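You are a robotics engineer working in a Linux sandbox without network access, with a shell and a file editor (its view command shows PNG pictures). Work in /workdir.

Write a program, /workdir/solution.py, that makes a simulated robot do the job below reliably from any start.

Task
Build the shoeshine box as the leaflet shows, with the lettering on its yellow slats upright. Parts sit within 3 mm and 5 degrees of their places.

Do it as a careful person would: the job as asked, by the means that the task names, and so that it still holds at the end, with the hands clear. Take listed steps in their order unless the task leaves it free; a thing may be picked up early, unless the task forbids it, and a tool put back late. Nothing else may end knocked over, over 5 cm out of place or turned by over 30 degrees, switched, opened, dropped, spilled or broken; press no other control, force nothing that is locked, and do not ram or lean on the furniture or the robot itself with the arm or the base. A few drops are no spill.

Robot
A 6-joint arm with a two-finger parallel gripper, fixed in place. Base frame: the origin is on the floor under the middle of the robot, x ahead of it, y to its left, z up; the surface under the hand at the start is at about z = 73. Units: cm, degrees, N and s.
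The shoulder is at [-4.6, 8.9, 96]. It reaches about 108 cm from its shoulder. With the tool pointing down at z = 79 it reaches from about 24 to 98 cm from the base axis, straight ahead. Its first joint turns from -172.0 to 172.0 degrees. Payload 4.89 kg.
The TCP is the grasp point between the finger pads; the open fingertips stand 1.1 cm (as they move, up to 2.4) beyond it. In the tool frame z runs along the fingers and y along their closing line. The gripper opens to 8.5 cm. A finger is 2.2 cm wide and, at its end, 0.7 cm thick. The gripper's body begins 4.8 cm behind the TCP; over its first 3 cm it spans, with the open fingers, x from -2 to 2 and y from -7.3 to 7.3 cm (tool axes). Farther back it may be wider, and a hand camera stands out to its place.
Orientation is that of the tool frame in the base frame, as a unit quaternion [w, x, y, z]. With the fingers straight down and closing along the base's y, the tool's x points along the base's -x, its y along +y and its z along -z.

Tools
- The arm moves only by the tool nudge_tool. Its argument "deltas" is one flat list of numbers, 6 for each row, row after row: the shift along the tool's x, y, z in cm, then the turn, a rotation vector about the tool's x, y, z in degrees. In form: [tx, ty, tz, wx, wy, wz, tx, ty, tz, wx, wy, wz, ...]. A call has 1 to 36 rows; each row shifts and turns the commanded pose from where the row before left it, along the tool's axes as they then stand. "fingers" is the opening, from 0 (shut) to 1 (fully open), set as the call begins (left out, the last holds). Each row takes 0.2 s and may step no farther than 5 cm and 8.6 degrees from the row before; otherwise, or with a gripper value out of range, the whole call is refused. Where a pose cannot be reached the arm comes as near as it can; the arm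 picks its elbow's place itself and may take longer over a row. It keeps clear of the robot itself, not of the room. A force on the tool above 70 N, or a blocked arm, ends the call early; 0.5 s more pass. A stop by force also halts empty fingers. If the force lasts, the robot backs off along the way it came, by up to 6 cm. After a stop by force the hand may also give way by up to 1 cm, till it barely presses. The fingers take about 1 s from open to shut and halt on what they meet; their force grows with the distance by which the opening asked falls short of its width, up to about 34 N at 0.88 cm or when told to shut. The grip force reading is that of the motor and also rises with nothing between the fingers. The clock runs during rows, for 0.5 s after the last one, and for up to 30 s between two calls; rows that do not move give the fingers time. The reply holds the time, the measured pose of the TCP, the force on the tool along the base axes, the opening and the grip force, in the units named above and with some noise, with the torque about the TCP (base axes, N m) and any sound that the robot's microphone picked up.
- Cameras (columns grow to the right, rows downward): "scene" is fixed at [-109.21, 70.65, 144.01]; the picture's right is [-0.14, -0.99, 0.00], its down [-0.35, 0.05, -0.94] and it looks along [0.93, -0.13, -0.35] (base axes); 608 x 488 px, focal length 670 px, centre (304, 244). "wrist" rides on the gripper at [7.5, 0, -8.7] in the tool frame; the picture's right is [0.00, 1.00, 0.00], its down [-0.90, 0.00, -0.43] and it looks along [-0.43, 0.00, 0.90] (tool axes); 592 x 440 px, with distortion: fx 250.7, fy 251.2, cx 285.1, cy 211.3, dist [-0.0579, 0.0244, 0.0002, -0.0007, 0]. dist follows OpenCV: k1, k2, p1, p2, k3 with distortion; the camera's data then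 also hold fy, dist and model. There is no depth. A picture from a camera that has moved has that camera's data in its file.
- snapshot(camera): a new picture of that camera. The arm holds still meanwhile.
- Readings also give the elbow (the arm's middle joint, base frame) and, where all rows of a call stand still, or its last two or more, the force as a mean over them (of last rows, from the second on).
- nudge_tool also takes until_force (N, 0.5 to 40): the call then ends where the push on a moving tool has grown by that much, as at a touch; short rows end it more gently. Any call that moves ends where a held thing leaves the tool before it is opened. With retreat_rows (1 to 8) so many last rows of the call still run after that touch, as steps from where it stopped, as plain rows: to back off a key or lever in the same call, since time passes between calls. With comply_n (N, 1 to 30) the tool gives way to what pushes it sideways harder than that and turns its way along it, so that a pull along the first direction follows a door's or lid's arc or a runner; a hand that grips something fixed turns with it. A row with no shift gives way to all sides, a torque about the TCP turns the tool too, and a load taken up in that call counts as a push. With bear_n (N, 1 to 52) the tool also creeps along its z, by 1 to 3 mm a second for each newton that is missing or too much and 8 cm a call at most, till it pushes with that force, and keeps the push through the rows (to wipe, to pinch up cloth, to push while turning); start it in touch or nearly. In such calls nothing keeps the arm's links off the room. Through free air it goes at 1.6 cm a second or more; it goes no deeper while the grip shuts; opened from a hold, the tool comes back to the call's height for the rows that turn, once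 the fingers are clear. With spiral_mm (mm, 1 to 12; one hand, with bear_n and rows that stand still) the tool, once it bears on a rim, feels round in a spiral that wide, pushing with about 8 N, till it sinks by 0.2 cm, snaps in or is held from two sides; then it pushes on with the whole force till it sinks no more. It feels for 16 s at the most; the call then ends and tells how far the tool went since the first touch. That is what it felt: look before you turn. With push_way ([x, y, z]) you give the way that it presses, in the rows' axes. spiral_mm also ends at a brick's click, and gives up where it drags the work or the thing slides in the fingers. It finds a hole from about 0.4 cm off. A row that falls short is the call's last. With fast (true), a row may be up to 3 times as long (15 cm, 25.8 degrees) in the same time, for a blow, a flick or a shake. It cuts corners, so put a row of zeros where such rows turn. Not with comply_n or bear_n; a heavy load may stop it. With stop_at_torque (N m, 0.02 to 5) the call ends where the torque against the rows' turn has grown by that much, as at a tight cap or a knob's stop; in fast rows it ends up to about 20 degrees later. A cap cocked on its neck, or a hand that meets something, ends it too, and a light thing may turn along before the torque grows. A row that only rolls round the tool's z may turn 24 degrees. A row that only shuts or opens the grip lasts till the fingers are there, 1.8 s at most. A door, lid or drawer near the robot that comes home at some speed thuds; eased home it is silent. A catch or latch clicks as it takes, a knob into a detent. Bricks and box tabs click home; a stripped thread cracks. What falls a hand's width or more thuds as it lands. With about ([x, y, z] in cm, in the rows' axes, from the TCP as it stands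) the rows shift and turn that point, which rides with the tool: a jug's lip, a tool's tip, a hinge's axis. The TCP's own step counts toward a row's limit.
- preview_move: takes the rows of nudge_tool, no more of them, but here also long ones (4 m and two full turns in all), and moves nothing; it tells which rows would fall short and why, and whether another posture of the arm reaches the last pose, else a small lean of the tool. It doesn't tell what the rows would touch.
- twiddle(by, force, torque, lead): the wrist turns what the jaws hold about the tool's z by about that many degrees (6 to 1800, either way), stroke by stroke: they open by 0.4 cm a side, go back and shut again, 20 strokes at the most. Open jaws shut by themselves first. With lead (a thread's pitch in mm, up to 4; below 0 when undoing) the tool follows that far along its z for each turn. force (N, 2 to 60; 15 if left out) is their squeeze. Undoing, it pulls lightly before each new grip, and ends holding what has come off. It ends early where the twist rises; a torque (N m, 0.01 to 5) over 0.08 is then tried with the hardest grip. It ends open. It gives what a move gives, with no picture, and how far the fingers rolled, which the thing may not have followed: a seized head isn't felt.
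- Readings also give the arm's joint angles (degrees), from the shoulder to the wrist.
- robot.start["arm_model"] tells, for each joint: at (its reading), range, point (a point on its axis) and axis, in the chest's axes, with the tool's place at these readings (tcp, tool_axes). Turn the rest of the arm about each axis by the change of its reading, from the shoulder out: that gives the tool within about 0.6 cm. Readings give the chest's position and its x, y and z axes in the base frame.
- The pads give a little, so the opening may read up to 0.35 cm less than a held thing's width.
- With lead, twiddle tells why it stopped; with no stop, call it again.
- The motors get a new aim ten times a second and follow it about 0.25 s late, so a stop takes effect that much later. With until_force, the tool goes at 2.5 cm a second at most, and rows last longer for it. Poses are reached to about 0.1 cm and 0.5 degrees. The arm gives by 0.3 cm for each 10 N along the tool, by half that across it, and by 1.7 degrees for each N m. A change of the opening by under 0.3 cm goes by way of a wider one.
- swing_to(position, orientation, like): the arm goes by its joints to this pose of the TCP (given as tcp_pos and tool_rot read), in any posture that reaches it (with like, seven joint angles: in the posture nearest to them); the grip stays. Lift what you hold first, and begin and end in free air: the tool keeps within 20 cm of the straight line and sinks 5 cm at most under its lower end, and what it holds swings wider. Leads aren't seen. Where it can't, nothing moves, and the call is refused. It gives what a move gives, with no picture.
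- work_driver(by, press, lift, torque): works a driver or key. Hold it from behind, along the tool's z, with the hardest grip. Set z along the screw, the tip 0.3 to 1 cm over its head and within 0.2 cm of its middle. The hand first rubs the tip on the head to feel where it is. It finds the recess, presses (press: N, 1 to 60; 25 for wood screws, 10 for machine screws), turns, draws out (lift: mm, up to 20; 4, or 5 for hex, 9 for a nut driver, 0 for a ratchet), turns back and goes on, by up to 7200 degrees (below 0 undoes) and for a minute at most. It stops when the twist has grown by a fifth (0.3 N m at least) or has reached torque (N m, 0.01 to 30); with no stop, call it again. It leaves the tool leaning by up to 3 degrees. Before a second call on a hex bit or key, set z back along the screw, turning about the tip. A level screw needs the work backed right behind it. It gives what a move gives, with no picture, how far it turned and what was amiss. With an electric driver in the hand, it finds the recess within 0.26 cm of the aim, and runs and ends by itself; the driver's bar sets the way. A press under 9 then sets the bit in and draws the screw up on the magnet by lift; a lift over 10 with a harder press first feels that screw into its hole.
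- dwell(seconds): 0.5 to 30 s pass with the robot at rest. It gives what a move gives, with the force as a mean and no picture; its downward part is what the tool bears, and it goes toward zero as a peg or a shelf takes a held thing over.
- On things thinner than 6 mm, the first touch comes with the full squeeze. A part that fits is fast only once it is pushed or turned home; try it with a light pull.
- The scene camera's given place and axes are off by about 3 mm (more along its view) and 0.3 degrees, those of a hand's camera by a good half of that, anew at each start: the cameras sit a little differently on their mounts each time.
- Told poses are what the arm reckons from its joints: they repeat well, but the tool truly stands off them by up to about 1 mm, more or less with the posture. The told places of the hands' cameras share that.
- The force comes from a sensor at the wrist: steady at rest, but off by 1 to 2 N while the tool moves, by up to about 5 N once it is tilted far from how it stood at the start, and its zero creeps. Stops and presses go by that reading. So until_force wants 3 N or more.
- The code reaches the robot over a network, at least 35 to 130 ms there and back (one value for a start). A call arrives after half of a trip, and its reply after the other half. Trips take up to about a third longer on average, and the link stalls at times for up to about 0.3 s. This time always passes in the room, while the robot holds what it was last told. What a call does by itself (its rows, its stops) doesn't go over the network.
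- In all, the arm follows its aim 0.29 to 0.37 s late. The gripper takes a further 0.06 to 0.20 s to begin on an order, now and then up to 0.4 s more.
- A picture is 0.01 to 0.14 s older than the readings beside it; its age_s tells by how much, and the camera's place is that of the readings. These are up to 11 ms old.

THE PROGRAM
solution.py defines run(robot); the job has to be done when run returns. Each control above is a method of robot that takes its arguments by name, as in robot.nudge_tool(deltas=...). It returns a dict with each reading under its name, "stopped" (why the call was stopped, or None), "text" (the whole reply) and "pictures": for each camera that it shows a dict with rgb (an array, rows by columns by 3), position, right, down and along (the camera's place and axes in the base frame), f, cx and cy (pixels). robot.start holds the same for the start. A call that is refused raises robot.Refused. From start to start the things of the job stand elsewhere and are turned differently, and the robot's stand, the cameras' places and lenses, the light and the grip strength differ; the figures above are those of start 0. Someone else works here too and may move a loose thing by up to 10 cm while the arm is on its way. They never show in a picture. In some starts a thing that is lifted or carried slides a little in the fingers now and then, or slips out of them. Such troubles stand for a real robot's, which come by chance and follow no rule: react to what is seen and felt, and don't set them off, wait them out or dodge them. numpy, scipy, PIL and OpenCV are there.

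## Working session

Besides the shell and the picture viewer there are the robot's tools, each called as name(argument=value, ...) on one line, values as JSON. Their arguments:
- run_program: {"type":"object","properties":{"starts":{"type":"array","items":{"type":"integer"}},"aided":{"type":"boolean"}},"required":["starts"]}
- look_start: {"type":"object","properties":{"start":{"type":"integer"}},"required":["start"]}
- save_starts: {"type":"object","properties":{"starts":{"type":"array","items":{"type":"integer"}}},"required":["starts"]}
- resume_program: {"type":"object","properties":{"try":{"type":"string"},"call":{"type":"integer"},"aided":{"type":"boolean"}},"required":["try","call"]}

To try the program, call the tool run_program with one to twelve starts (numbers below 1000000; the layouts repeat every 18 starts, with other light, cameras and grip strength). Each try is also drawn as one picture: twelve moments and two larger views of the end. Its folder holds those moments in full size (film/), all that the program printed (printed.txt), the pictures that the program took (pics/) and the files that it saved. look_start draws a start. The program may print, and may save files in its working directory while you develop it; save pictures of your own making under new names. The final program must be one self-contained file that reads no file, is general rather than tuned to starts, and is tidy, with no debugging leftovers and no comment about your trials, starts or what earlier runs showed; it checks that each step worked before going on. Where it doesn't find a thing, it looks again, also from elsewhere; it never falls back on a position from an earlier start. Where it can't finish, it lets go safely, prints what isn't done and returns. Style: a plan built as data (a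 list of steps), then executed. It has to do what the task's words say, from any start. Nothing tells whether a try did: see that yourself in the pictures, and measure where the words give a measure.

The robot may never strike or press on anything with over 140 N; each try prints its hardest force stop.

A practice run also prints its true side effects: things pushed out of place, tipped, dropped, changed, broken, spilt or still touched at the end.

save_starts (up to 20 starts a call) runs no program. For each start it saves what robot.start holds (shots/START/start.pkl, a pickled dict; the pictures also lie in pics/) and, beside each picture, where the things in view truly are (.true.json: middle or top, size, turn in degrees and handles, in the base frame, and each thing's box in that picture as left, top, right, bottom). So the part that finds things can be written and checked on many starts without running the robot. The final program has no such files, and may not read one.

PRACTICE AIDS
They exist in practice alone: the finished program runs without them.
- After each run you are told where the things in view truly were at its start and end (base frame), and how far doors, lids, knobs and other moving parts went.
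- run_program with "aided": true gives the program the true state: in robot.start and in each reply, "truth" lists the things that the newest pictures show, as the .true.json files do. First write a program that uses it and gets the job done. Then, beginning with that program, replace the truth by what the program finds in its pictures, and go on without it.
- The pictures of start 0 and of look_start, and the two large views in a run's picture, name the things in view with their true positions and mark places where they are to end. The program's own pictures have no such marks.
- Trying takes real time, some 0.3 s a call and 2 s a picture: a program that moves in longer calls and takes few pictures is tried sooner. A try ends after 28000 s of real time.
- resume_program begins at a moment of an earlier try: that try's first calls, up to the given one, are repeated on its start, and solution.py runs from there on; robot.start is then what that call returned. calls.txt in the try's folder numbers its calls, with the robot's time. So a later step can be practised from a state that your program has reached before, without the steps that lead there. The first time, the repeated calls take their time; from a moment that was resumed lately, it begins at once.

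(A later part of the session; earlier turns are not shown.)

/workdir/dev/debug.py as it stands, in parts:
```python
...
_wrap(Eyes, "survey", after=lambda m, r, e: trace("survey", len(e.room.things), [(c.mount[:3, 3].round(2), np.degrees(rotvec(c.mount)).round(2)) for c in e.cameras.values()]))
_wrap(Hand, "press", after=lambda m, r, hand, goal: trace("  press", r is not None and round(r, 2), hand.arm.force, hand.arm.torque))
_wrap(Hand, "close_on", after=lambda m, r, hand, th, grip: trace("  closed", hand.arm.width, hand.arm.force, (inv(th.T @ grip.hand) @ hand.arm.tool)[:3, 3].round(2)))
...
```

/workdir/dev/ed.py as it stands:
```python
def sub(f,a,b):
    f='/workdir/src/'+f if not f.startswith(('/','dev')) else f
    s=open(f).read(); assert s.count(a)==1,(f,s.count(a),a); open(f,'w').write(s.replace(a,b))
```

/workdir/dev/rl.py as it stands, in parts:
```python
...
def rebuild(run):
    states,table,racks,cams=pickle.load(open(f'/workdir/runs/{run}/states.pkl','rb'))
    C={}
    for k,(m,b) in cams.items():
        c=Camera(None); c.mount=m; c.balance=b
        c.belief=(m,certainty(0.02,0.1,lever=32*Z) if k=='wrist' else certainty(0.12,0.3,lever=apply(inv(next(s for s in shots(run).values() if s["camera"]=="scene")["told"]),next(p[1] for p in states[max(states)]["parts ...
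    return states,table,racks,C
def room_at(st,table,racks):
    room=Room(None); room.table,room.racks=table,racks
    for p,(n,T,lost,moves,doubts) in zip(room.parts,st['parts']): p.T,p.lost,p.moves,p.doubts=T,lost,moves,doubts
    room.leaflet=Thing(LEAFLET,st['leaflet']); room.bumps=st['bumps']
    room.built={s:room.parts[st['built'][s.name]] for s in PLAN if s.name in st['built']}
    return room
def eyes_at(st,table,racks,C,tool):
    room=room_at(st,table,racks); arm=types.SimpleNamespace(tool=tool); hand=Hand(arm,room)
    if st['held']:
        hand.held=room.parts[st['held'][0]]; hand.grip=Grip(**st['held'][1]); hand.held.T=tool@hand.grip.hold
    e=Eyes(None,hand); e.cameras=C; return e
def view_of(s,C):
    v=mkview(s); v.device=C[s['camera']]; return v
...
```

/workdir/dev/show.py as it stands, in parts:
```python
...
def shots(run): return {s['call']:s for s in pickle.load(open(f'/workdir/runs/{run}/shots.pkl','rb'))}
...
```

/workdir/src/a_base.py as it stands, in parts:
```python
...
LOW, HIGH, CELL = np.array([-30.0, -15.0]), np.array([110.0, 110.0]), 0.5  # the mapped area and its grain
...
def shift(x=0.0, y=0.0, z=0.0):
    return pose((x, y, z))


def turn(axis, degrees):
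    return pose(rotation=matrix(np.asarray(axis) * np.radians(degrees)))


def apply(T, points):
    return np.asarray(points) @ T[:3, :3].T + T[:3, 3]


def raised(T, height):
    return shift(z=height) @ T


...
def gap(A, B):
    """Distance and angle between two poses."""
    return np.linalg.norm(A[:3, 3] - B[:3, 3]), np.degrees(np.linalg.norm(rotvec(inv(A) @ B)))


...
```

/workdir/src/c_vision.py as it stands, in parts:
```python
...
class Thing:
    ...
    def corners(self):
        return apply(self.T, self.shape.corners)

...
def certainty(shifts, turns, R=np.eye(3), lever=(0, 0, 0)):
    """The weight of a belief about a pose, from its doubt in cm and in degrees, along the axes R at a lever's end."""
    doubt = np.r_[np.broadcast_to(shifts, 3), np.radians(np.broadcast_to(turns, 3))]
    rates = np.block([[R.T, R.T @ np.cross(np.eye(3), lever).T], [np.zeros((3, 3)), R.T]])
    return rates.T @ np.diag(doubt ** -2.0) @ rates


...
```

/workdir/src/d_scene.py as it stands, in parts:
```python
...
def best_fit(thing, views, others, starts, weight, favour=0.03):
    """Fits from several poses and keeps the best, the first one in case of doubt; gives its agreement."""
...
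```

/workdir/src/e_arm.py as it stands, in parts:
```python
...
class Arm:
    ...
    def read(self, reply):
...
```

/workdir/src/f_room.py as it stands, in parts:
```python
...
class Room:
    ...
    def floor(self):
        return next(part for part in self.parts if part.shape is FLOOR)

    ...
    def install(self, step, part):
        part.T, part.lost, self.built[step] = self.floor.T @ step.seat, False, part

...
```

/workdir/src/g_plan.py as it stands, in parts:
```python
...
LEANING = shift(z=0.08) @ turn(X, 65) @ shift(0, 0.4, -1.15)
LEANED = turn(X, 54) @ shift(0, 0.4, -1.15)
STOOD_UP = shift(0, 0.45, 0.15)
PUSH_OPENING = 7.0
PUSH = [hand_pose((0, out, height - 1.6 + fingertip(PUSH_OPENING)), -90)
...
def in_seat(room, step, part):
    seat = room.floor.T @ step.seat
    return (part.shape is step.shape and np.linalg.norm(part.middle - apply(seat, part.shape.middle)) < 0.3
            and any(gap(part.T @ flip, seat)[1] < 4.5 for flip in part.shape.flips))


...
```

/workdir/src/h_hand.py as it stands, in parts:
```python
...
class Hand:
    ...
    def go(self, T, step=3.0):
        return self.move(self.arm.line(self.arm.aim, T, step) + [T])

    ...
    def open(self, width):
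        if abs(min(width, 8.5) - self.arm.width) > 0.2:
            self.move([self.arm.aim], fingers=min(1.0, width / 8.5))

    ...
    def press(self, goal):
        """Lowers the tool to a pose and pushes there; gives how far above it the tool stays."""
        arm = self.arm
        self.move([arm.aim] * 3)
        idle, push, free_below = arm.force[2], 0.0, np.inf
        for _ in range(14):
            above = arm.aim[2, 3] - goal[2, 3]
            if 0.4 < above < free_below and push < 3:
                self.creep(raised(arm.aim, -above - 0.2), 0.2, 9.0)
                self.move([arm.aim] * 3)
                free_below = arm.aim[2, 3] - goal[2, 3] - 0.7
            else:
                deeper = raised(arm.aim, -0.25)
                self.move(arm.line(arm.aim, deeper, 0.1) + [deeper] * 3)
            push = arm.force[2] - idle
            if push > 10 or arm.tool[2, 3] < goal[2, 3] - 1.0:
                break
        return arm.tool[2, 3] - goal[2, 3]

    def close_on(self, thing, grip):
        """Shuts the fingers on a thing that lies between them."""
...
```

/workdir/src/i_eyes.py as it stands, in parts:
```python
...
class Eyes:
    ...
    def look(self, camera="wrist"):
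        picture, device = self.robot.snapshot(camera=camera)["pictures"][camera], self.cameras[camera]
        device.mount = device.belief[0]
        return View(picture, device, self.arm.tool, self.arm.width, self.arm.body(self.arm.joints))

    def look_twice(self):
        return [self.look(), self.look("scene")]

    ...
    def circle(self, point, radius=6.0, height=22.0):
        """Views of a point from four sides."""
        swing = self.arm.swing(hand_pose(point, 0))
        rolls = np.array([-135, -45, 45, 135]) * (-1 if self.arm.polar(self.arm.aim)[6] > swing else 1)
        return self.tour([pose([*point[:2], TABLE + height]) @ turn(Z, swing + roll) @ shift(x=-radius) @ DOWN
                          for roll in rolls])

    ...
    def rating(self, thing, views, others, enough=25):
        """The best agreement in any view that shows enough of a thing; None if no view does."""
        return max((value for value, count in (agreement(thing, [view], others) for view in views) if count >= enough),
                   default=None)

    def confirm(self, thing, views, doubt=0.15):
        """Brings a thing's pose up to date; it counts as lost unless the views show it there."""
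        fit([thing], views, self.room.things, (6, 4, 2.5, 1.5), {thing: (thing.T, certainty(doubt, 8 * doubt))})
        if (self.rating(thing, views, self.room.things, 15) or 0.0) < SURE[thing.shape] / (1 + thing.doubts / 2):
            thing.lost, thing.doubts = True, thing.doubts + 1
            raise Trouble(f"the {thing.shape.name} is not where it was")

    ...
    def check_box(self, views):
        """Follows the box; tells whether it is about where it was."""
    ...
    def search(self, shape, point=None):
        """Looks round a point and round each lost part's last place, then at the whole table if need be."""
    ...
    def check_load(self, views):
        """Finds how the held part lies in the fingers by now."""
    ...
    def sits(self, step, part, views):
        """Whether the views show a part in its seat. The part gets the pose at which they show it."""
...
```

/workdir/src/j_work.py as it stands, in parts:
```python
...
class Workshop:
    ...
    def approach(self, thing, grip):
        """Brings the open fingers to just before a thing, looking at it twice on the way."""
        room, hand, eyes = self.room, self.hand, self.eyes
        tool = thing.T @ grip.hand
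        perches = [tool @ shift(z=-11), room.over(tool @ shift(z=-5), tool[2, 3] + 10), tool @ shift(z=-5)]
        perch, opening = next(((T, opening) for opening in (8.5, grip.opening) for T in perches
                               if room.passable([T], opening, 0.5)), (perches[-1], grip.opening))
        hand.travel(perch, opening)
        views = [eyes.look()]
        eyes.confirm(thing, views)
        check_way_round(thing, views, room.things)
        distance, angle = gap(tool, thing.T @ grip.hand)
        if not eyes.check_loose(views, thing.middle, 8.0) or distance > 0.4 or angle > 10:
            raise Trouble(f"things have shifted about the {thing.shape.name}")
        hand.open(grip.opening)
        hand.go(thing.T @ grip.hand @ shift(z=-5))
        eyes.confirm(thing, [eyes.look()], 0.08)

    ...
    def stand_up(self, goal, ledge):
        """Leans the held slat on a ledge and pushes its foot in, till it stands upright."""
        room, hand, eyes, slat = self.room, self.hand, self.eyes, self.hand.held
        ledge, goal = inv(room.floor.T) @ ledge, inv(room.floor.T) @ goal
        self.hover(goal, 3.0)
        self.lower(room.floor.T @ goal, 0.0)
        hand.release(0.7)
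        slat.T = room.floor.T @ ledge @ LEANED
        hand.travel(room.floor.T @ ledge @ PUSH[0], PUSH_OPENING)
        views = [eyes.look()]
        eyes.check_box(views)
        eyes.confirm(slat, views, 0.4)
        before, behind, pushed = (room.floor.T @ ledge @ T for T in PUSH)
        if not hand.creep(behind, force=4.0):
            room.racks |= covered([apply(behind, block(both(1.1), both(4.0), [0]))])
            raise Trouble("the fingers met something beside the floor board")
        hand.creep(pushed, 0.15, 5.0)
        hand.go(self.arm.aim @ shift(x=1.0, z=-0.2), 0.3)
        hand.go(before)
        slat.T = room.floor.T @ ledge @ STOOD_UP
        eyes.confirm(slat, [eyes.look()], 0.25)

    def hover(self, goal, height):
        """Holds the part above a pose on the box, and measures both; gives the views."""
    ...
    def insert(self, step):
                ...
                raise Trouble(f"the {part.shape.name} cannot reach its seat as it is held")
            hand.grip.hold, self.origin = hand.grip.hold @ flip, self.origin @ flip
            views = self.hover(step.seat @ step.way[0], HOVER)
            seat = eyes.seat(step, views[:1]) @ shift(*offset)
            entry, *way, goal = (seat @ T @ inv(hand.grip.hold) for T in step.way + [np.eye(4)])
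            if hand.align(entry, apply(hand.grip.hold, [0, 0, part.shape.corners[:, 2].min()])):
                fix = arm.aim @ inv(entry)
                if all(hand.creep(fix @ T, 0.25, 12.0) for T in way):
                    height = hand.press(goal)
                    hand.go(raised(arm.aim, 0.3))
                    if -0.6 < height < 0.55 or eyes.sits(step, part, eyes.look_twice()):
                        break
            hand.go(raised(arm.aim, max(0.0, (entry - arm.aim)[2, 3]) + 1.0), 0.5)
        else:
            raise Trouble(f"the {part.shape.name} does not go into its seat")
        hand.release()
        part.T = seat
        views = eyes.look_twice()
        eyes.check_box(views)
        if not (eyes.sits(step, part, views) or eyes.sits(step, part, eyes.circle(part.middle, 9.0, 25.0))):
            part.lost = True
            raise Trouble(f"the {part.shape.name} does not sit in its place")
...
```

```bash
cd /workdir && cat > /tmp/e6.py <<'EOF'
exec(open('dev/ed.py').read())
sub('j_work.py','''                    height = hand.press(goal)
                    hand.go(raised(arm.aim, 0.3))
                    if -0.6 < height < 0.55 or eyes.sits(step, part, eyes.look_twice()):
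                        break
''','''                    hand.press(goal)
                    hand.go(raised(arm.aim, 0.3))
                    eyes.check_load(eyes.look_twice())
                    if np.abs(part.corners - apply(seat, part.shape.corners))[:, 2].max() < 0.55:
                        break
''')
sub('h_hand.py','''pushes there; gives how far above it the tool stays."""''','''pushes there."""''')
sub('h_hand.py','''                break
        return arm.tool[2, 3] - goal[2, 3]
''','''                break
''')
sub('/workdir/dev/debug.py','''r is not None and round(r, 2), hand.arm.force''','''round(hand.arm.tool[2, 3] - goal[2, 3], 2), hand.arm.force''')
sub('g_plan.py','''LEANED = turn(X, 54) @ shift(0, 0.4, -1.15)
''','''LEANED = [turn(X, degrees) @ shift(0, 0.4, 1.57 - 1.6 / np.cos(np.radians(degrees))) for degrees in (54, 61, 44)]
''')
sub('j_work.py','''        slat.T = room.floor.T @ ledge @ LEANED
''','''        slat.T = room.floor.T @ ledge @ LEANED[0]
''')
sub('j_work.py','''        eyes.confirm(slat, views, 0.4)
''','''        best_fit(slat, views, room.things, [room.floor.T @ ledge @ T for T in LEANED], certainty(0.4, 3.0))
        eyes.confirm(slat, views)
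''')
sub('j_work.py','''        eyes.confirm(slat, [eyes.look()], 0.25)

    def hover''','''        views = [eyes.look()]
        best_fit(slat, views, room.things, [room.floor.T @ ledge @ T for T in STOOD_UP], certainty(0.25, 3.0), 0.0)
        eyes.confirm(slat, views)

    def hover''')
sub('j_work.py','''        slat.T = room.floor.T @ ledge @ STOOD_UP
''','')
sub('g_plan.py','''STOOD_UP = shift(0, 0.45, 0.15)
''','''STOOD_UP = [turn(X, degrees) @ shift(0, 0.45, 0.15) for degrees in (0, 14, 28)]
''')
sub('g_plan.py','ledge @ STOOD_UP\n','ledge @ STOOD_UP[0]\n')
EOF
python3 /tmp/e6.py
cat > dev/ri.py <<'EOF'
# replays inspect on saved shots
import sys; _r=sys.argv[1:]; sys.argv=['x','lib']
exec(open('/workdir/dev/rl.py').read())
for run in _r:
    S=shots(run); states,table,racks,C=rebuild(run); calls=sorted(S)
    cs=[c for c in calls if len(states[c]['built'])==12]
    if not cs: continue
    cs=cs[:5]; e=eyes_at(states[cs[0]],table,racks,C,S[cs[0]]['tool']); room=e.room
    views=[view_of(S[c],C) for c in cs]; ok=e.check_box(views); out=[]
    for step,part in room.built.items():
        r=e.sits(step,part,views); d=(inv(room.floor.T)@np.r_[part.middle,1])[:3]-apply(step.seat,part.shape.middle)
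        out.append((round(float(np.linalg.norm(d)),2),r,step.name,d.round(2),round(float(e.rating(part,views,room.things,15)),2))); room.install(step,part)
    print(run[-2:],ok,*[' '.join(map(str,o)) for o in sorted(out,key=lambda o:(o[1],-o[0]))[:3]],sep=' | ')
EOF
python3 dev/ri.py $(cd runs; ls -d 017_* 015_*)
```

```text
36 | True | 0.11 True second divider [-0.01 -0.11  0.03] 0.78 | 0.1 True first end panel [-0.04 -0.01 -0.09] 0.72 | 0.09 True second yellow slat [-0.   -0.06 -0.06] 0.89
37 | True | 0.11 True second end panel [-0.03  0.02 -0.1 ] 0.76 | 0.11 True second divider [0.1  0.05 0.01] 0.86 | 0.1 True first yellow slat [-0.    0.07 -0.07] 0.88
38 | True | 0.12 True second yellow slat [ 0.   -0.11 -0.04] 0.73 | 0.08 True second divider [-0.07  0.02  0.01] 0.86 | 0.07 True first divider [-0.01  0.07  0.03] 0.87
39 | True | 0.12 True second notched slat [-0.02  0.03  0.11] 0.82 | 0.12 True heel tread [-0.12 -0.01  0.03] 0.76 | 0.09 True second yellow slat [-0.   -0.09  0.  ] 0.66
40 | True | 0.13 True first divider [-0.07  0.11  0.01] 0.78 | 0.09 True second yellow slat [-0.    0.08 -0.05] 0.86 | 0.09 True first notched slat [-0.09  0.01 -0.02] 0.88
42 | True | 0.21 True second notched slat [0.12 0.06 0.16] 0.88 | 0.17 True third divider [ 0.   -0.17  0.01] 0.81 | 0.13 True first divider [-0.04 -0.13  0.02] 0.78
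54 | True | 0.07 True second end panel [ 0.02  0.02 -0.06] 0.71 | 0.07 True second yellow slat [-0.   -0.07  0.01] 0.85 | 0.07 True heel tread [0.06 0.04 0.01] 0.73
55 | True | 0.28 True second notched slat [-0.01  0.11  0.25] 0.88 | 0.17 True third divider [0.16 0.07 0.02] 0.8 | 0.16 True first divider [0.12 0.1  0.03] 0.88
56 | True | 0.19 True third divider [-0.14 -0.13 -0.04] 0.87 | 0.17 True heel tread [-0.13 -0.11  0.01] 0.73 | 0.13 True second divider [-0.1   0.07 -0.05] 0.88
57 | True | 0.11 True first divider [-0.06  0.09  0.01] 0.78 | 0.11 True third divider [-0.09 -0.05  0.  ] 0.89 | 0.1 True second yellow slat [-0.   -0.1  -0.02] 0.64
58 | True | 0.26 True sole tread [0.24 0.05 0.1 ] 0.84 | 0.23 True second divider [ 0.11 -0.14  0.15] 0.84 | 0.19 True third divider [ 0.14 -0.    0.13] 0.82
60 | True | 0.13 True second divider [ 0.11 -0.06  0.03] 0.8 | 0.12 True third divider [ 0.09 -0.07  0.04] 0.84 | 0.11 True second yellow slat [-0.   -0.04 -0.1 ] 0.87
61 | True | 0.23 True first divider [ 0.21 -0.    0.1 ] 0.77 | 0.21 True third divider [-0.12 -0.13  0.11] 0.74 | 0.2 True second divider [-0.05 -0.18  0.09] 0.72
62 | True | 0.16 True first notched slat [0.02 0.13 0.09] 0.6 | 0.16 True third divider [ 0.14 -0.06  0.06] 0.68 | 0.1 True second divider [0.03 0.06 0.07] 0.77
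63 | True | 0.19 True first notched slat [0.01 0.17 0.08] 0.67 | 0.19 True third divider [-0.05 -0.16  0.09] 0.79 | 0.14 True second yellow slat [-0.   -0.02  0.13] 0.83
64 | True | 0.19 True second divider [-0.17 -0.04  0.06] 0.83 | 0.13 True third divider [ 0.11 -0.07  0.03] 0.8 | 0.1 True first divider [ 0.09 -0.03  0.02] 0.83
```

```bash
cd /workdir && cat > /tmp/e7.py <<'EOF'
exec(open('dev/ed.py').read())
sub('g_plan.py','''    seat = room.floor.T @ step.seat
    return (part.shape is step.shape and np.linalg.norm(part.middle - apply(seat, part.shape.middle)) < 0.3
            and any(gap(part.T @ flip, seat)[1] < 4.5 for flip in part.shape.flips))
''','''    """Whether a part is where a step wants it, with no corner standing proud."""
    seat, shape = room.floor.T @ step.seat, part.shape
    T = min((part.T @ flip for flip in shape.flips), key=lambda T: gap(T, seat)[1])
    return (shape is step.shape and np.linalg.norm((part.middle - apply(seat, shape.middle))[:2]) < 0.33
            and gap(T, seat)[1] < 5.0 and np.abs(apply(T - seat, shape.corners)[:, 2]).max() < 0.55)
''')
sub('j_work.py','''np.abs(part.corners - apply(seat, part.shape.corners))[:, 2].max() < 0.55''','''np.abs(apply(part.T - seat, part.shape.corners)[:, 2]).max() < 0.55''')
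sub('/workdir/dev/ri.py','out.append((round(float(np.linalg.norm(d)),2),','out.append((round(float(np.abs(apply(part.T-room.floor.T@step.seat,part.shape.corners)[:,2]).max()),2),')
EOF
python3 /tmp/e7.py; python3 dev/ri.py $(cd runs; ls -d 017_* 015_*)
```

```text
36 | True | 0.12 True first end panel [-0.04 -0.01 -0.09] 0.72 | 0.09 True first yellow slat [ 0.   -0.05 -0.07] 0.89 | 0.09 True first notched slat [ 0.01  0.02 -0.02] 0.79
37 | True | 0.16 True second end panel [-0.03  0.02 -0.1 ] 0.76 | 0.12 True first yellow slat [-0.    0.07 -0.07] 0.88 | 0.1 True first notched slat [ 0.04  0.05 -0.  ] 0.81
38 | True | 0.1 True second end panel [-0.01  0.01 -0.05] 0.79 | 0.1 True heel tread [-0.   -0.04  0.02] 0.74 | 0.09 True first notched slat [-0.04  0.01  0.03] 0.79
39 | True | 0.17 True first notched slat [0.07 0.02 0.05] 0.78 | 0.12 True second notched slat [-0.02  0.03  0.11] 0.82 | 0.09 True heel tread [-0.12 -0.01  0.03] 0.76
40 | True | 0.26 True first notched slat [-0.09  0.01 -0.02] 0.88 | 0.07 True second yellow slat [-0.    0.08 -0.05] 0.86 | 0.06 True first end panel [-0.04 -0.01 -0.05] 0.8
42 | True | 0.28 True second notched slat [0.12 0.06 0.16] 0.88 | 0.13 True second yellow slat [ 0.   -0.08 -0.06] 0.83 | 0.1 True second end panel [-0.02 -0.   -0.07] 0.79
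54 | True | 0.09 True heel tread [0.06 0.04 0.01] 0.73 | 0.08 True second end panel [ 0.02  0.02 -0.06] 0.71 | 0.07 True first end panel [-0.02  0.   -0.04] 0.77
55 | True | 0.31 True second notched slat [-0.01  0.11  0.25] 0.88 | 0.1 True first end panel [-0.01 -0.01 -0.07] 0.72 | 0.09 True second end panel [ 0.01  0.02 -0.06] 0.84
56 | True | 0.16 True second yellow slat [ 0.   -0.04  0.04] 0.77 | 0.16 True first notched slat [-0.02 -0.05  0.1 ] 0.81 | 0.13 True second end panel [-0.01 -0.02 -0.09] 0.79
57 | True | 0.14 True second notched slat [-0.06 -0.    0.06] 0.81 | 0.1 True first notched slat [-0.03 -0.01  0.08] 0.78 | 0.09 True heel tread [0.07 0.02 0.02] 0.8
58 | True | 0.21 True second notched slat [ 0.04 -0.06 -0.08] 0.79 | 0.21 True sole tread [0.24 0.05 0.1 ] 0.84 | 0.18 True second divider [ 0.11 -0.14  0.15] 0.84
60 | True | 0.15 True second yellow slat [-0.   -0.04 -0.1 ] 0.87 | 0.14 True second end panel [ 0.    0.   -0.06] 0.82 | 0.09 True first divider [ 0.03 -0.07  0.05] 0.8
61 | True | 0.14 True first divider [ 0.21 -0.    0.1 ] 0.77 | 0.13 True first notched slat [0.05 0.04 0.11] 0.56 | 0.12 True third divider [-0.12 -0.13  0.11] 0.74
62 | True | 0.14 True first notched slat [0.02 0.13 0.09] 0.6 | 0.11 True second yellow slat [0.   0.   0.06] 0.89 | 0.11 True first divider [0.02 0.06 0.06] 0.71
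63 | True | 0.22 True second yellow slat [-0.   -0.02  0.13] 0.83 | 0.21 True first yellow slat [-0.    0.01  0.07] 0.66 | 0.14 True first notched slat [0.01 0.17 0.08] 0.67
64 | True | 0.11 True first notched slat [0.02 0.01 0.01] 0.71 | 0.09 True second notched slat [-0.06 -0.03 -0.02] 0.88 | 0.09 True second divider [-0.17 -0.04  0.06] 0.83
```

```bash
cd /workdir; python3 dev/show.py 017_start65; tail -30 runs/017_start65/log.txt | cut -c1-160 | head -12; grep -n -B8 -A8 "slipped" runs/017_start65/log.txt | cut -c1-160
```

```text
[(2, 'w'), (4, 'w'), (6, 'w'), (8, 'w'), (10, 'w'), (12, 'w'), (14, 'w'), (16, 'w'), (18, 'w'), (20, 'w'), (22, 'w'), (23, 's'), (26, 'w'), (29, 'w'), (35, 'w'), (36, 's'), (39, 'w'), (40, 's'), (50, 'w'), (51, 's'), (56, 'w'), (59, 'w'), (65, 'w'), (66, 's'), (69, 'w'), (70, 's'), (79, 'w'), (80, 's'), (84, 'w'), (87, 'w'), (93, 'w'), (94, 's'), (98, 'w'), (99, 's'), (115, 'w'), (116, 's'), (120, 'w'), (123, 'w'), (129, 'w'), (130, 's'), (133, 'w'), (134, 's'), (152, 'w'), (153, 's'), (157, 'w'), (160, 'w'), (166, 'w'), (167, 's'), (172, 'w'), (173, 's'), (190, 'w'), (191, 's'), (195, 'w'), (198, 'w'), (204, 'w'), (205, 's'), (208, 'w'), (209, 's'), (222, 'w'), (223, 's'), (228, 'w'), (231, 'w'), (237, 'w'), (238, 's'), (242, 'w'), (243, 's'), (255, 'w'), (256, 's'), (262, 'w'), (265, 'w'), (271, 'w'), (272, 's'), (278, 'w'), (280, 'w'), (282, 'w'), (284, 'w'), (288, 'w'), (291, 'w'), (297, 'w'), (298, 's'), (303, 'w'), (304, 's'), (318, 'w'), (319, 's'), (323, 'w'), (325, 'w'), (327, 'w'), (329, 'w'), (332, 'w'), (334, 'w'), (336, 'w'), (338, 'w'), (341, 'w'), (343, 'w'), (345, 'w'), (347, 'w'), (350, 'w'), (352, 'w'), (354, 'w'), (356, 'w'), (359, 'w'), (361, 'w'), (363, 'w'), (365, 'w'), (368, 'w'), (370, 'w'), (372, 'w'), (374, 'w'),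 (377, 'w'), (379, 'w'), (381, 'w'), (383, 'w'), (386, 'w'), (388, 'w'), (390, 'w'), (392, 'w'), (394, 'w'), (396, 'w'), (398, 'w'), (400, 'w')]
[284] second divider JOB insert divider [75.6 20.1 77.6] tilt 0 cost 2.3 w 0.6 2.6 slant 0 1s
[288]   confirm divider [(0.85, 82)] [ 0.    0.   -0.01] [-0.  -0.1  0.1]
[291]   confirm divider [(0.85, 82)] [-0.02 -0.    0.01] [ 0.1 -0.1  0. ]
[295]   closed 0.6 [ 0.52 -0.43  0.77] [-0.13 -0.02  0.03]
[298]   load [(0.38, 38), (0.87, 95)] [-0.01 -0.01  0.11] [-0.2 -0.3 -0.3] bite 1.6
[300] TRUTH divider [49.9, 35.2, 97.6] -148.0 4 off [ 0.07 -0.17 -0.3 ]
[304]   load [(0.44, 36), (0.89, 88)] [0.19 0.01 0.33] [0.2 3.7 0.2] bite 1.47
[314]   press -0.03 [ 0.08 -1.69 15.15] [0.11 0.22 0.04]
[319]   sits second divider True [(0.89, 93), (0.88, 56)] [0.02 0.16 0.06] [-0.1  0.3 -0.4]
[319] NOTE third divider: no part can be taken to its seat
[319]   let_go
[329] NOTE third divider: no part can be taken to its seat
64-[256] second divider JOB insert divider [72.2 23.5 77.6] tilt 1 cost 2.3 w 0.6 2.6 slant 1 1s
65-[262]   confirm divider [(0.83, 82)] [-0.    0.02  0.02] [-0.1  0.1  0.1]
66-[265]   confirm divider [(0.85, 82)] [0.   0.   0.01] [ 0.1  0.  -0. ]
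67-[269]   closed 0.6 [0.68 0.05 0.95] [ 0.03 -0.03 -0.02]
68-[272]   load [(0.51, 35), (0.89, 95)] [-0.   -0.01  0.13] [-0.3  0.2 -0.5] bite 1.56
69-[273] STOP {'heard': 'thud'} stopped in row 20: the held thing left the tool; t [67.33, 29.1, 102.76] [-0.4, 0.4, 0.5]
70-[273] TRUTH divider [66.0, 23.7, 76.1] 153.0 96 off [-9.61  3.59 -1.54]
71-[274] TRUTH divider [65.9, 23.7, 75.8] -135.0 95 off [-9.71  3.59 -1.84]
72:[274] NOTE second divider: the divider slipped out of the fingers
73-[274]   let_go
74-[284]   found divider [65.8 23.7 75.7] -137 up [ 0.99  0.06 -0.1 ] 0.88
75-[284] second divider JOB insert divider [75.6 20.1 77.6] tilt 0 cost 2.3 w 0.6 2.6 slant 0 1s
76-[288]   confirm divider [(0.85, 82)] [ 0.    0.   -0.01] [-0.  -0.1  0.1]
77-[291]   confirm divider [(0.85, 82)] [-0.02 -0.    0.01] [ 0.1 -0.1  0. ]
78-[295]   closed 0.6 [ 0.52 -0.43  0.77] [-0.13 -0.02  0.03]
79-[298]   load [(0.38, 38), (0.87, 95)] [-0.01 -0.01  0.11] [-0.2 -0.3 -0.3] bite 1.6
80-[300] TRUTH divider [49.9, 35.2, 97.6] -148.0 4 off [ 0.07 -0.17 -0.3 ]
```

```bash
cd /workdir && python3 dev/show.py 017_start65 278 280 282 284 -p
```

```text
(no output)
```

View /workdir/v/show.png

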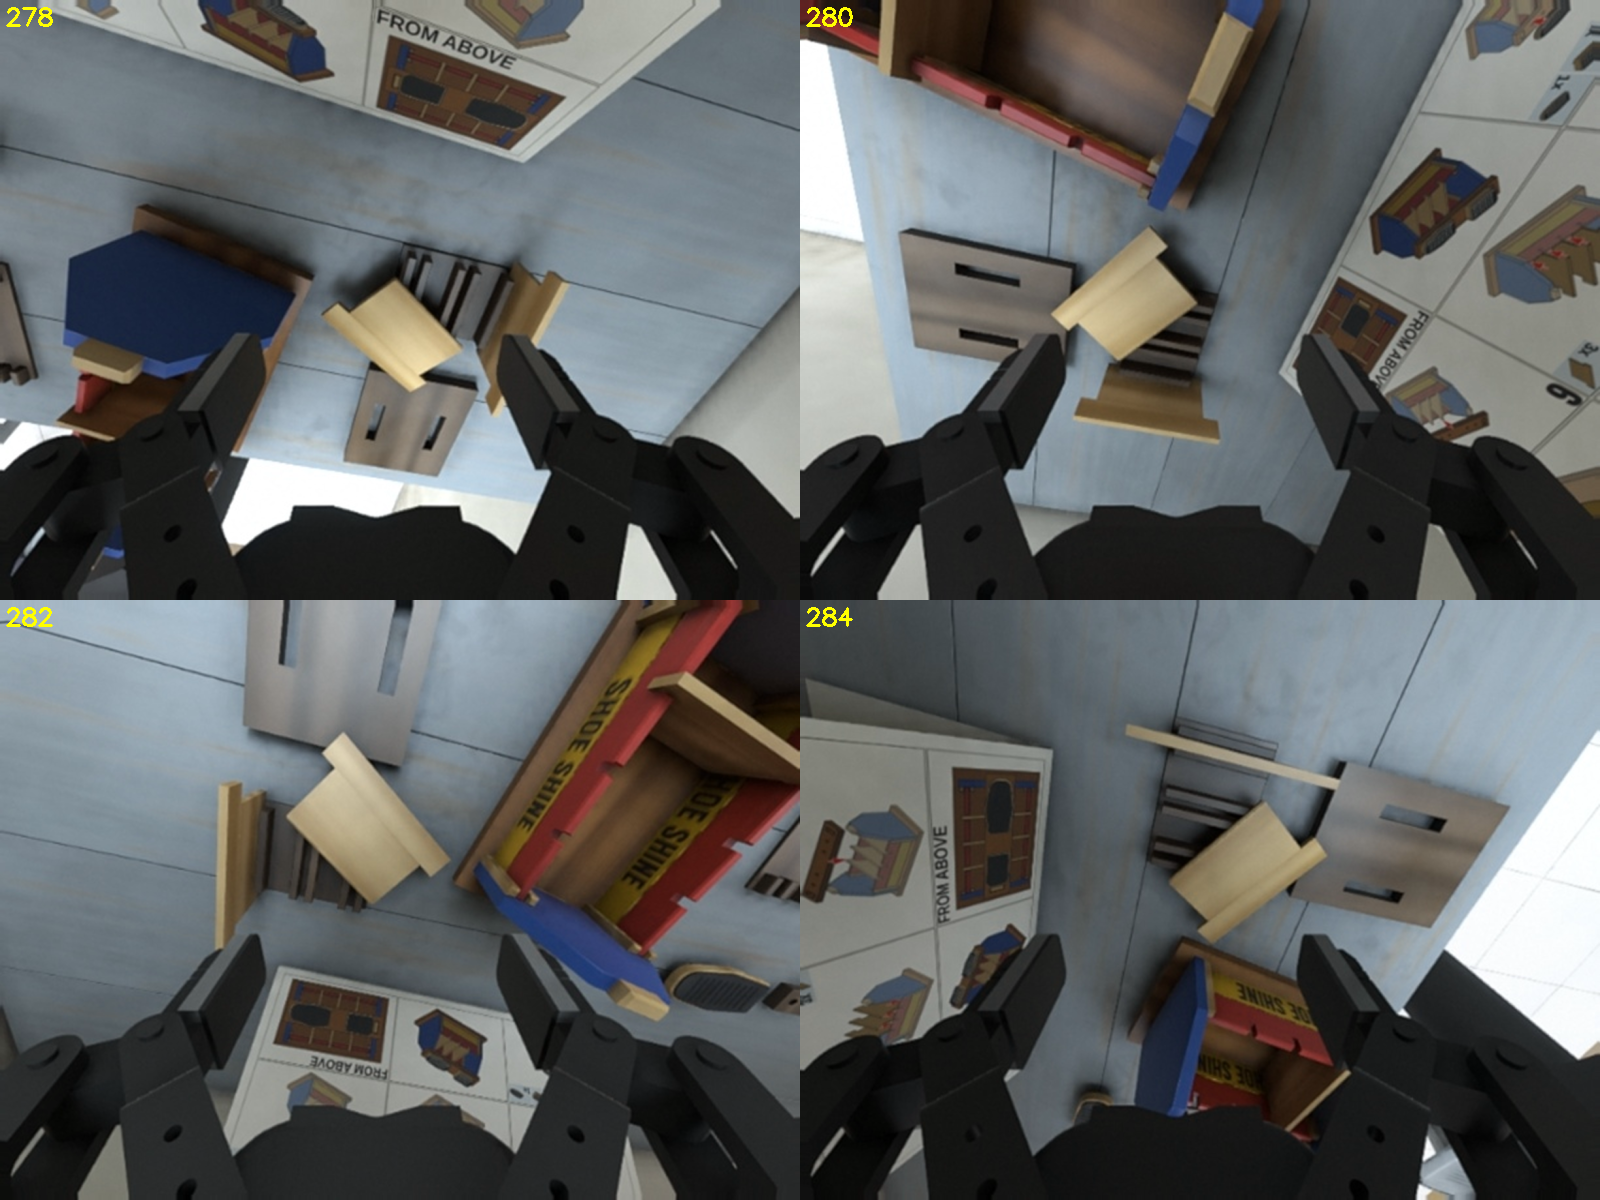

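```bash
cd /workdir && grep -n -E "JOB|NOTE|found|closed|STOP" runs/017_start59/log.txt | tail -62 | head -44 | cut -c1-150; python3 - <<'EOF'
import sys; sys.argv=['x','lib']
exec(open('/workdir/dev/rl.py').read())
run='017_start59'; states,table,racks,C=rebuild(run); cs=sorted(states)
ims=[]
for c in (cs[11],cs[-1]):
    room=room_at(states[c],table,racks)
    im=np.full((*table.shape,3),60,np.uint8); im[table]=200; im[racks]=(60,90,140)
    im=cv2.resize(im,None,fx=3,fy=3,interpolation=cv2.INTER_NEAREST)
    for t in room.things:
        cv2.polylines(im,[cv2.convexHull(np.int32((t.corners[:,:2]-LOW)/CELL*3+1))],True,(0,0,255),1)
    for b in room.bumps: cv2.circle(im,np.int32((b[:2]-LOW)/CELL*3+1).tolist(),2,(255,0,0),-1)
    ims.append(im[::-1])
cv2.imwrite('/workdir/v/show.png',np.hstack(ims))
EOF
```

```text
54:[231] second notched slat JOB insert notched slat [20.5 67.3 74.8] tilt 0 cost 0.0 w 0.8 2.8 slant 0 1s
57:[244]   closed 0.81 [ 0.25 -0.18  1.12] [ 0.01 -0.06  0.03]
63:[271] first divider JOB insert divider [72.4 37.5 77.6] tilt 0 cost 2.3 w 0.6 2.6 slant 0 1s
66:[283]   closed 0.6 [1.16 0.01 1.04] [-0.05  0.03 -0.04]
72:[303] second divider JOB insert divider [75.9 34.1 77.6] tilt 1 cost 2.3 w 0.6 2.6 slant 1 1s
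75:[315]   closed 0.6 [ 1.36 -0.63  0.79] [-0.03 -0.06 -0.05]
80:[336] third divider JOB insert divider [79.3 30.7 77.6] tilt 1 cost 0.0 w 0.6 2.6 slant 1 0s
83:[349]   closed 0.6 [ 0.39 -0.14  1.11] [ 0.03 -0.01  0.09]
97:[378] top board JOB insert top board [13.5 75.3 73.7] tilt 0 cost 1.1 w 5.6 7.6 slant 0 0s
100:[390]   closed 5.59 [ 0.58 -0.16  1.2 ] [-0.05 -0.   -0.01]
132:[434] NOTE top board: the box and the part do not keep still
136:[445] STOP  stopped in row 11: the force on the tool changed b [15.33, 77.22, 76.17] [0.7, 0.5, 0.1]
144:[458] top board JOB insert top board [13.5 75.4 73.7] tilt 0 cost 1.4 w 5.6 7.6 slant 0 0s
147:[469]   closed 5.59 [ 0.25 -0.13  1.34] [-0.    0.02  0.03]
176:[509] NOTE top board: the box and the part do not keep still
180:[517] STOP  stopped in row 11: the force on the tool changed b [14.96, 76.98, 75.12] [0.0, -0.4, 2.2]
188:[530] top board JOB insert top board [13.4 75.4 73.7] tilt 0 cost 1.6 w 5.6 7.6 slant 0 0s
191:[542]   closed 5.59 [0.48 0.39 3.54] [ 0.03 -0.1  -0.07]
195:[557] STOP  stopped in row 7: the force on the tool changed by [56.14, 45.8, 92.02] [0.1, -0.1, 0.6]
200:[568] STOP  stopped in row 5: the held thing left the tool; th [56.13, 45.73, 93.97] [0.0, 0.2, 0.0]
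202:[569] NOTE top board: the top board slipped out of the fingers
211:[579]   found top board [55.9 45.1 89.4] 54 up [0.06 0.   1.  ] 0.88
212:[579] top board JOB insert top board [55.9 45.1 89.4] tilt 3 cost 0.0 w 5.6 7.6 slant 3 0s
215:[590]   closed 5.59 [-0.41 -0.12  1.46] [ 0.02 -0.03  0.14]
216:[591] STOP  stopped in row 8: the held thing left the tool; th [55.75, 45.11, 96.15] [0.5, 0.0, 0.0]
219:[592] NOTE top board: the top board slipped out of the fingers
228:[602]   found top board [55.9 45.4 88.8] 54 up [ 0. -0.  1.] 0.89
229:[602] heel tread JOB insert heel tread [33.4 85.5 74.5] tilt 26 cost 2.4 w 7.4 8.5 slant 2 0s
232:[611]   closed 7.41 [-0.17 -0.05  1.43] [-0.04 -0.03  0.03]
237:[629] sole tread JOB insert sole tread [47.8 63.6 74.2] tilt 24 cost 1.0 w 5.7 7.9 slant 16 0s
240:[637] STOP  stopped in row 4: the force on the tool changed by [47.84, 64.4, 76.91] [-0.7, 0.8, 1.2]
241:[638] NOTE sole tread: the fingers met something beside the sole tread
243:[648] sole tread JOB park sole tread [47.7 63.6 74.4] tilt 23 cost 1.0 w 5.7 7.9 slant 15 0s
246:[655] STOP  stopped in row 5: the force on the tool changed by [48.0, 64.51, 76.91] [-0.8, 0.2, 0.7]
247:[656] NOTE sole tread: the fingers met something beside the sole tread
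249:[666] sole tread JOB insert sole tread [47.9 63.7 74.3] tilt 23 cost 0.8 w 5.7 7.7 slant 23 0s
252:[674] STOP  stopped in row 3: the force on the tool changed by [47.64, 65.07, 77.39] [-1.9, 1.5, 2.9]
253:[675] NOTE sole tread: the fingers met something beside the sole tread
255:[685] sole tread JOB insert sole tread [47.7 63.7 74.3] tilt 23 cost 1.8 w 5.7 7.9 slant 15 0s
259:[695] STOP  stopped in row 2: the held thing left the tool; th [47.87, 64.62, 77.8] [-3.0, -0.1, 6.9]
261:[696]   closed 7.96 [-1.19  0.55  1.52] [-0.13 -0.05 -1.31]
262:[696] NOTE sole tread: the fingers missed the sole tread
264:[706]   found sole tread [47.7 65.3 74.2] -161 up [-0.    0.39  0.92] 0.74
265:[706] sole tread JOB insert sole tread [47.7 65.3 74.2] tilt 23 cost 4.8 w 5.7 6.4 slant 26 0s
```

View /workdir/v/show.png

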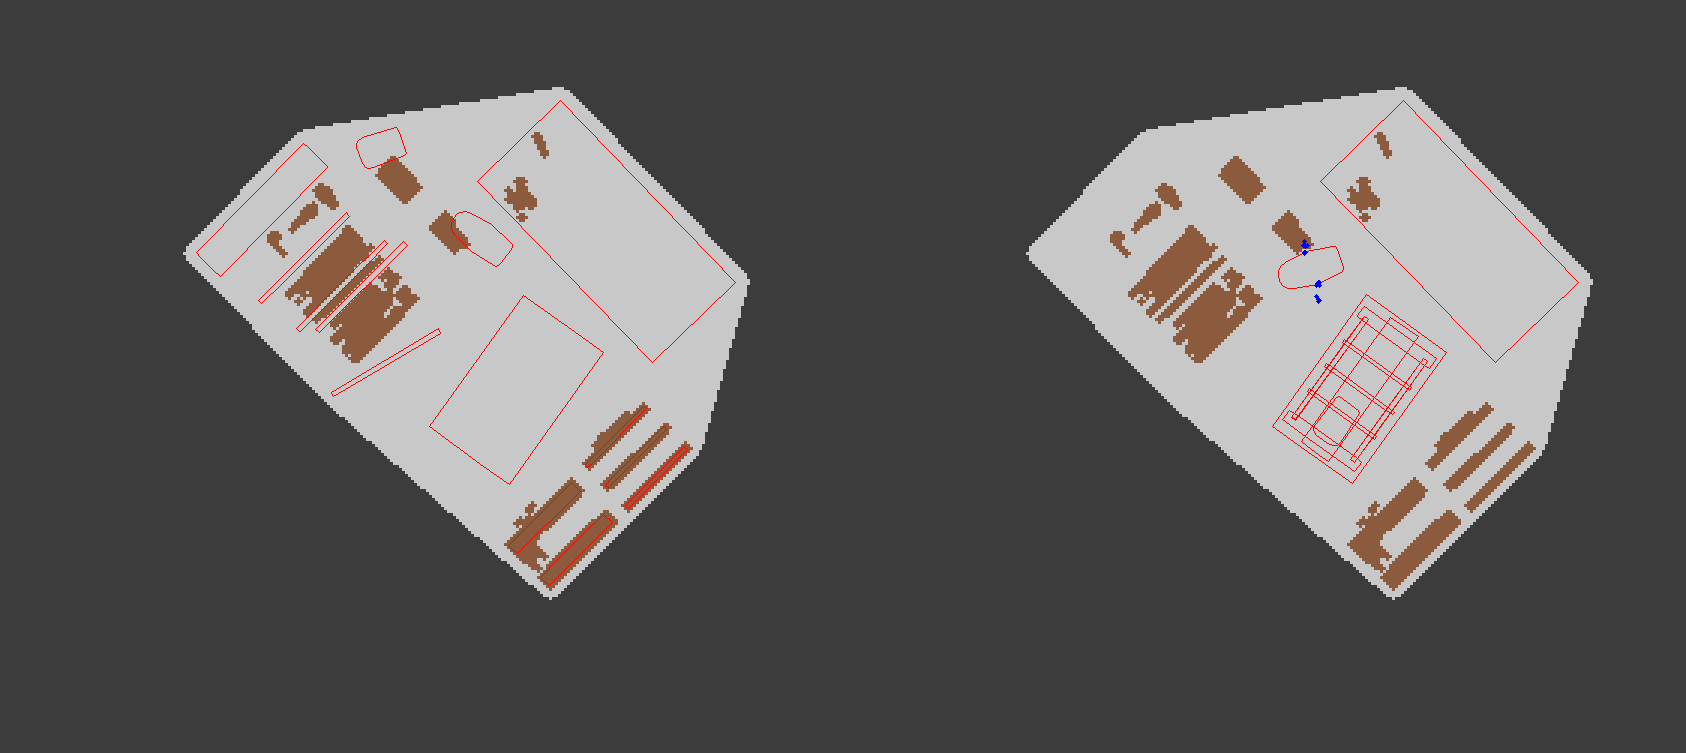

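```bash
cd /workdir && cat runs/017_start6*/moves.txt | grep fingers | python3 -c "
import sys,re
d={}
for l in sys.stdin:
    f=float(re.search(r\"'fingers': ([\d.]+)\",l)[1]); w=float(re.search(r'\] ([\d.]+) [^\]]*$',l)[1])
    if f>0: d.setdefault(f,[]).append(w)
for f in sorted(d): print(f,round(f*8.5,2),sorted(d[f])[len(d[f])//2],len(d[f]))
"; grep -h -m3 "gripper_force" runs/017_start60/calls.txt | head -3; head -c 600 runs/017_start60/calls.txt
```

```text
1 5.1 s nudge_tool
2 5.2 s snapshot
3 8.3 s nudge_tool
4 8.4 s snapshot
5 11.6 s nudge_tool
6 11.6 s snapshot
7 14.8 s nudge_tool
8 14.8 s snapshot
9 19.2 s nudge_tool
10 19.2 s snapshot
11 22.5 s nudge_tool
12 22.6 s snapshot
13 25.7 s nudge_tool
14 25.8 s snapshot
15 28.9 s nudge_tool
16 29.0 s snapshot
17 32.3 s nudge_tool
18 32.4 s snapshot
19 40.2 s nudge_tool
20 40.2 s snapshot
21 44.4 s nudge_tool
22 44.5 s snapshot
23 70.6 s snapshot
24 76.9 s nudge_tool
25 85.0 s nudge_tool
26 85.0 s snapshot
27 87.0 s nudge_tool
28 88.3 s nudge_tool
29 88.4 s snapshot
30 90.9 s nudge_tool
31 92.6 s nTraceback (most recent call last):
  File "<string>", line 5, in <module>
    f=float(re.search(r"'fingers': ([\d.]+)",l)[1]); w=float(re.search(r'\] ([\d.]+) [^\]]*$',l)[1])
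            ~~~~~~~~~~~~~~~~~~~~~~~~~~~~~~~~~~~^^^
TypeError: 'NoneType' object is not subscriptable
```

```bash
cd /workdir && grep -h fingers runs/017_start60/moves.txt | head -3; cat runs/017_start6*/moves.txt | grep "'fingers'" | python3 -c "
import sys,re
d={}
for l in sys.stdin:
    f=float(re.search(r\"'fingers': (?:np.float64\()?([\d.]+)\",l)[1]); w=float(re.search(r'\] ([\d.]+) [^\]]*$',l)[1])
    if f>0: d.setdefault(f,[]).append(w)
for f in sorted(d): print(f,round(f*8.5,2),sorted(d[f])[len(d[f])//2],len(d[f]),end=' | ')
"
```

```text
27 87.0 1 {'fingers': np.float64(0.57)} [28.83, 38.97, 86.52] [0.17, 0.05, 0.29] [-0.03, 0.05, 0.01] 4.92 
32 93.9 1 {'fingers': 0.0} [28.83, 38.95, 75.66] [0.23, -0.12, 0.71] [-0.03, 0.07, 0.03] 3.48 
44 112.0 1 {'fingers': 0.49} [44.99, 46.27, 76.75] [0.57, -0.92, 1.0] [0.13, 0.06, -0.05] 4.2 
0.18 1.53 1.48 20 | 0.2 1.7 1.68 24 | 0.24 2.04 2.03 1 | 0.25 2.12 2.12 13 | 0.31 2.63 2.6 19 | 0.33 2.81 2.83 22 | 0.38 3.23 3.2 13 | 0.49 4.17 4.2 3 | 0.5 4.25 4.21 1 | 0.55 4.68 4.72 5 | 0.57 4.84 4.92 1 | 0.7 5.95 6.05 4 | 0.71 6.04 6.01 1 | 0.76 6.46 6.53 3 | 0.77 6.54 6.55 2 | 0.78 6.63 6.68 6 | 0.82 6.97 7.01 6 | 0.87 7.39 7.44 3 | 0.89 7.57 7.65 4 | 0.91 7.74 7.71 5 | 0.93 7.91 7.92 1 | 0.95 8.07 8.12 2 | 0.98 8.33 8.29 1 | 1.0 8.5 8.51 80 | 
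```

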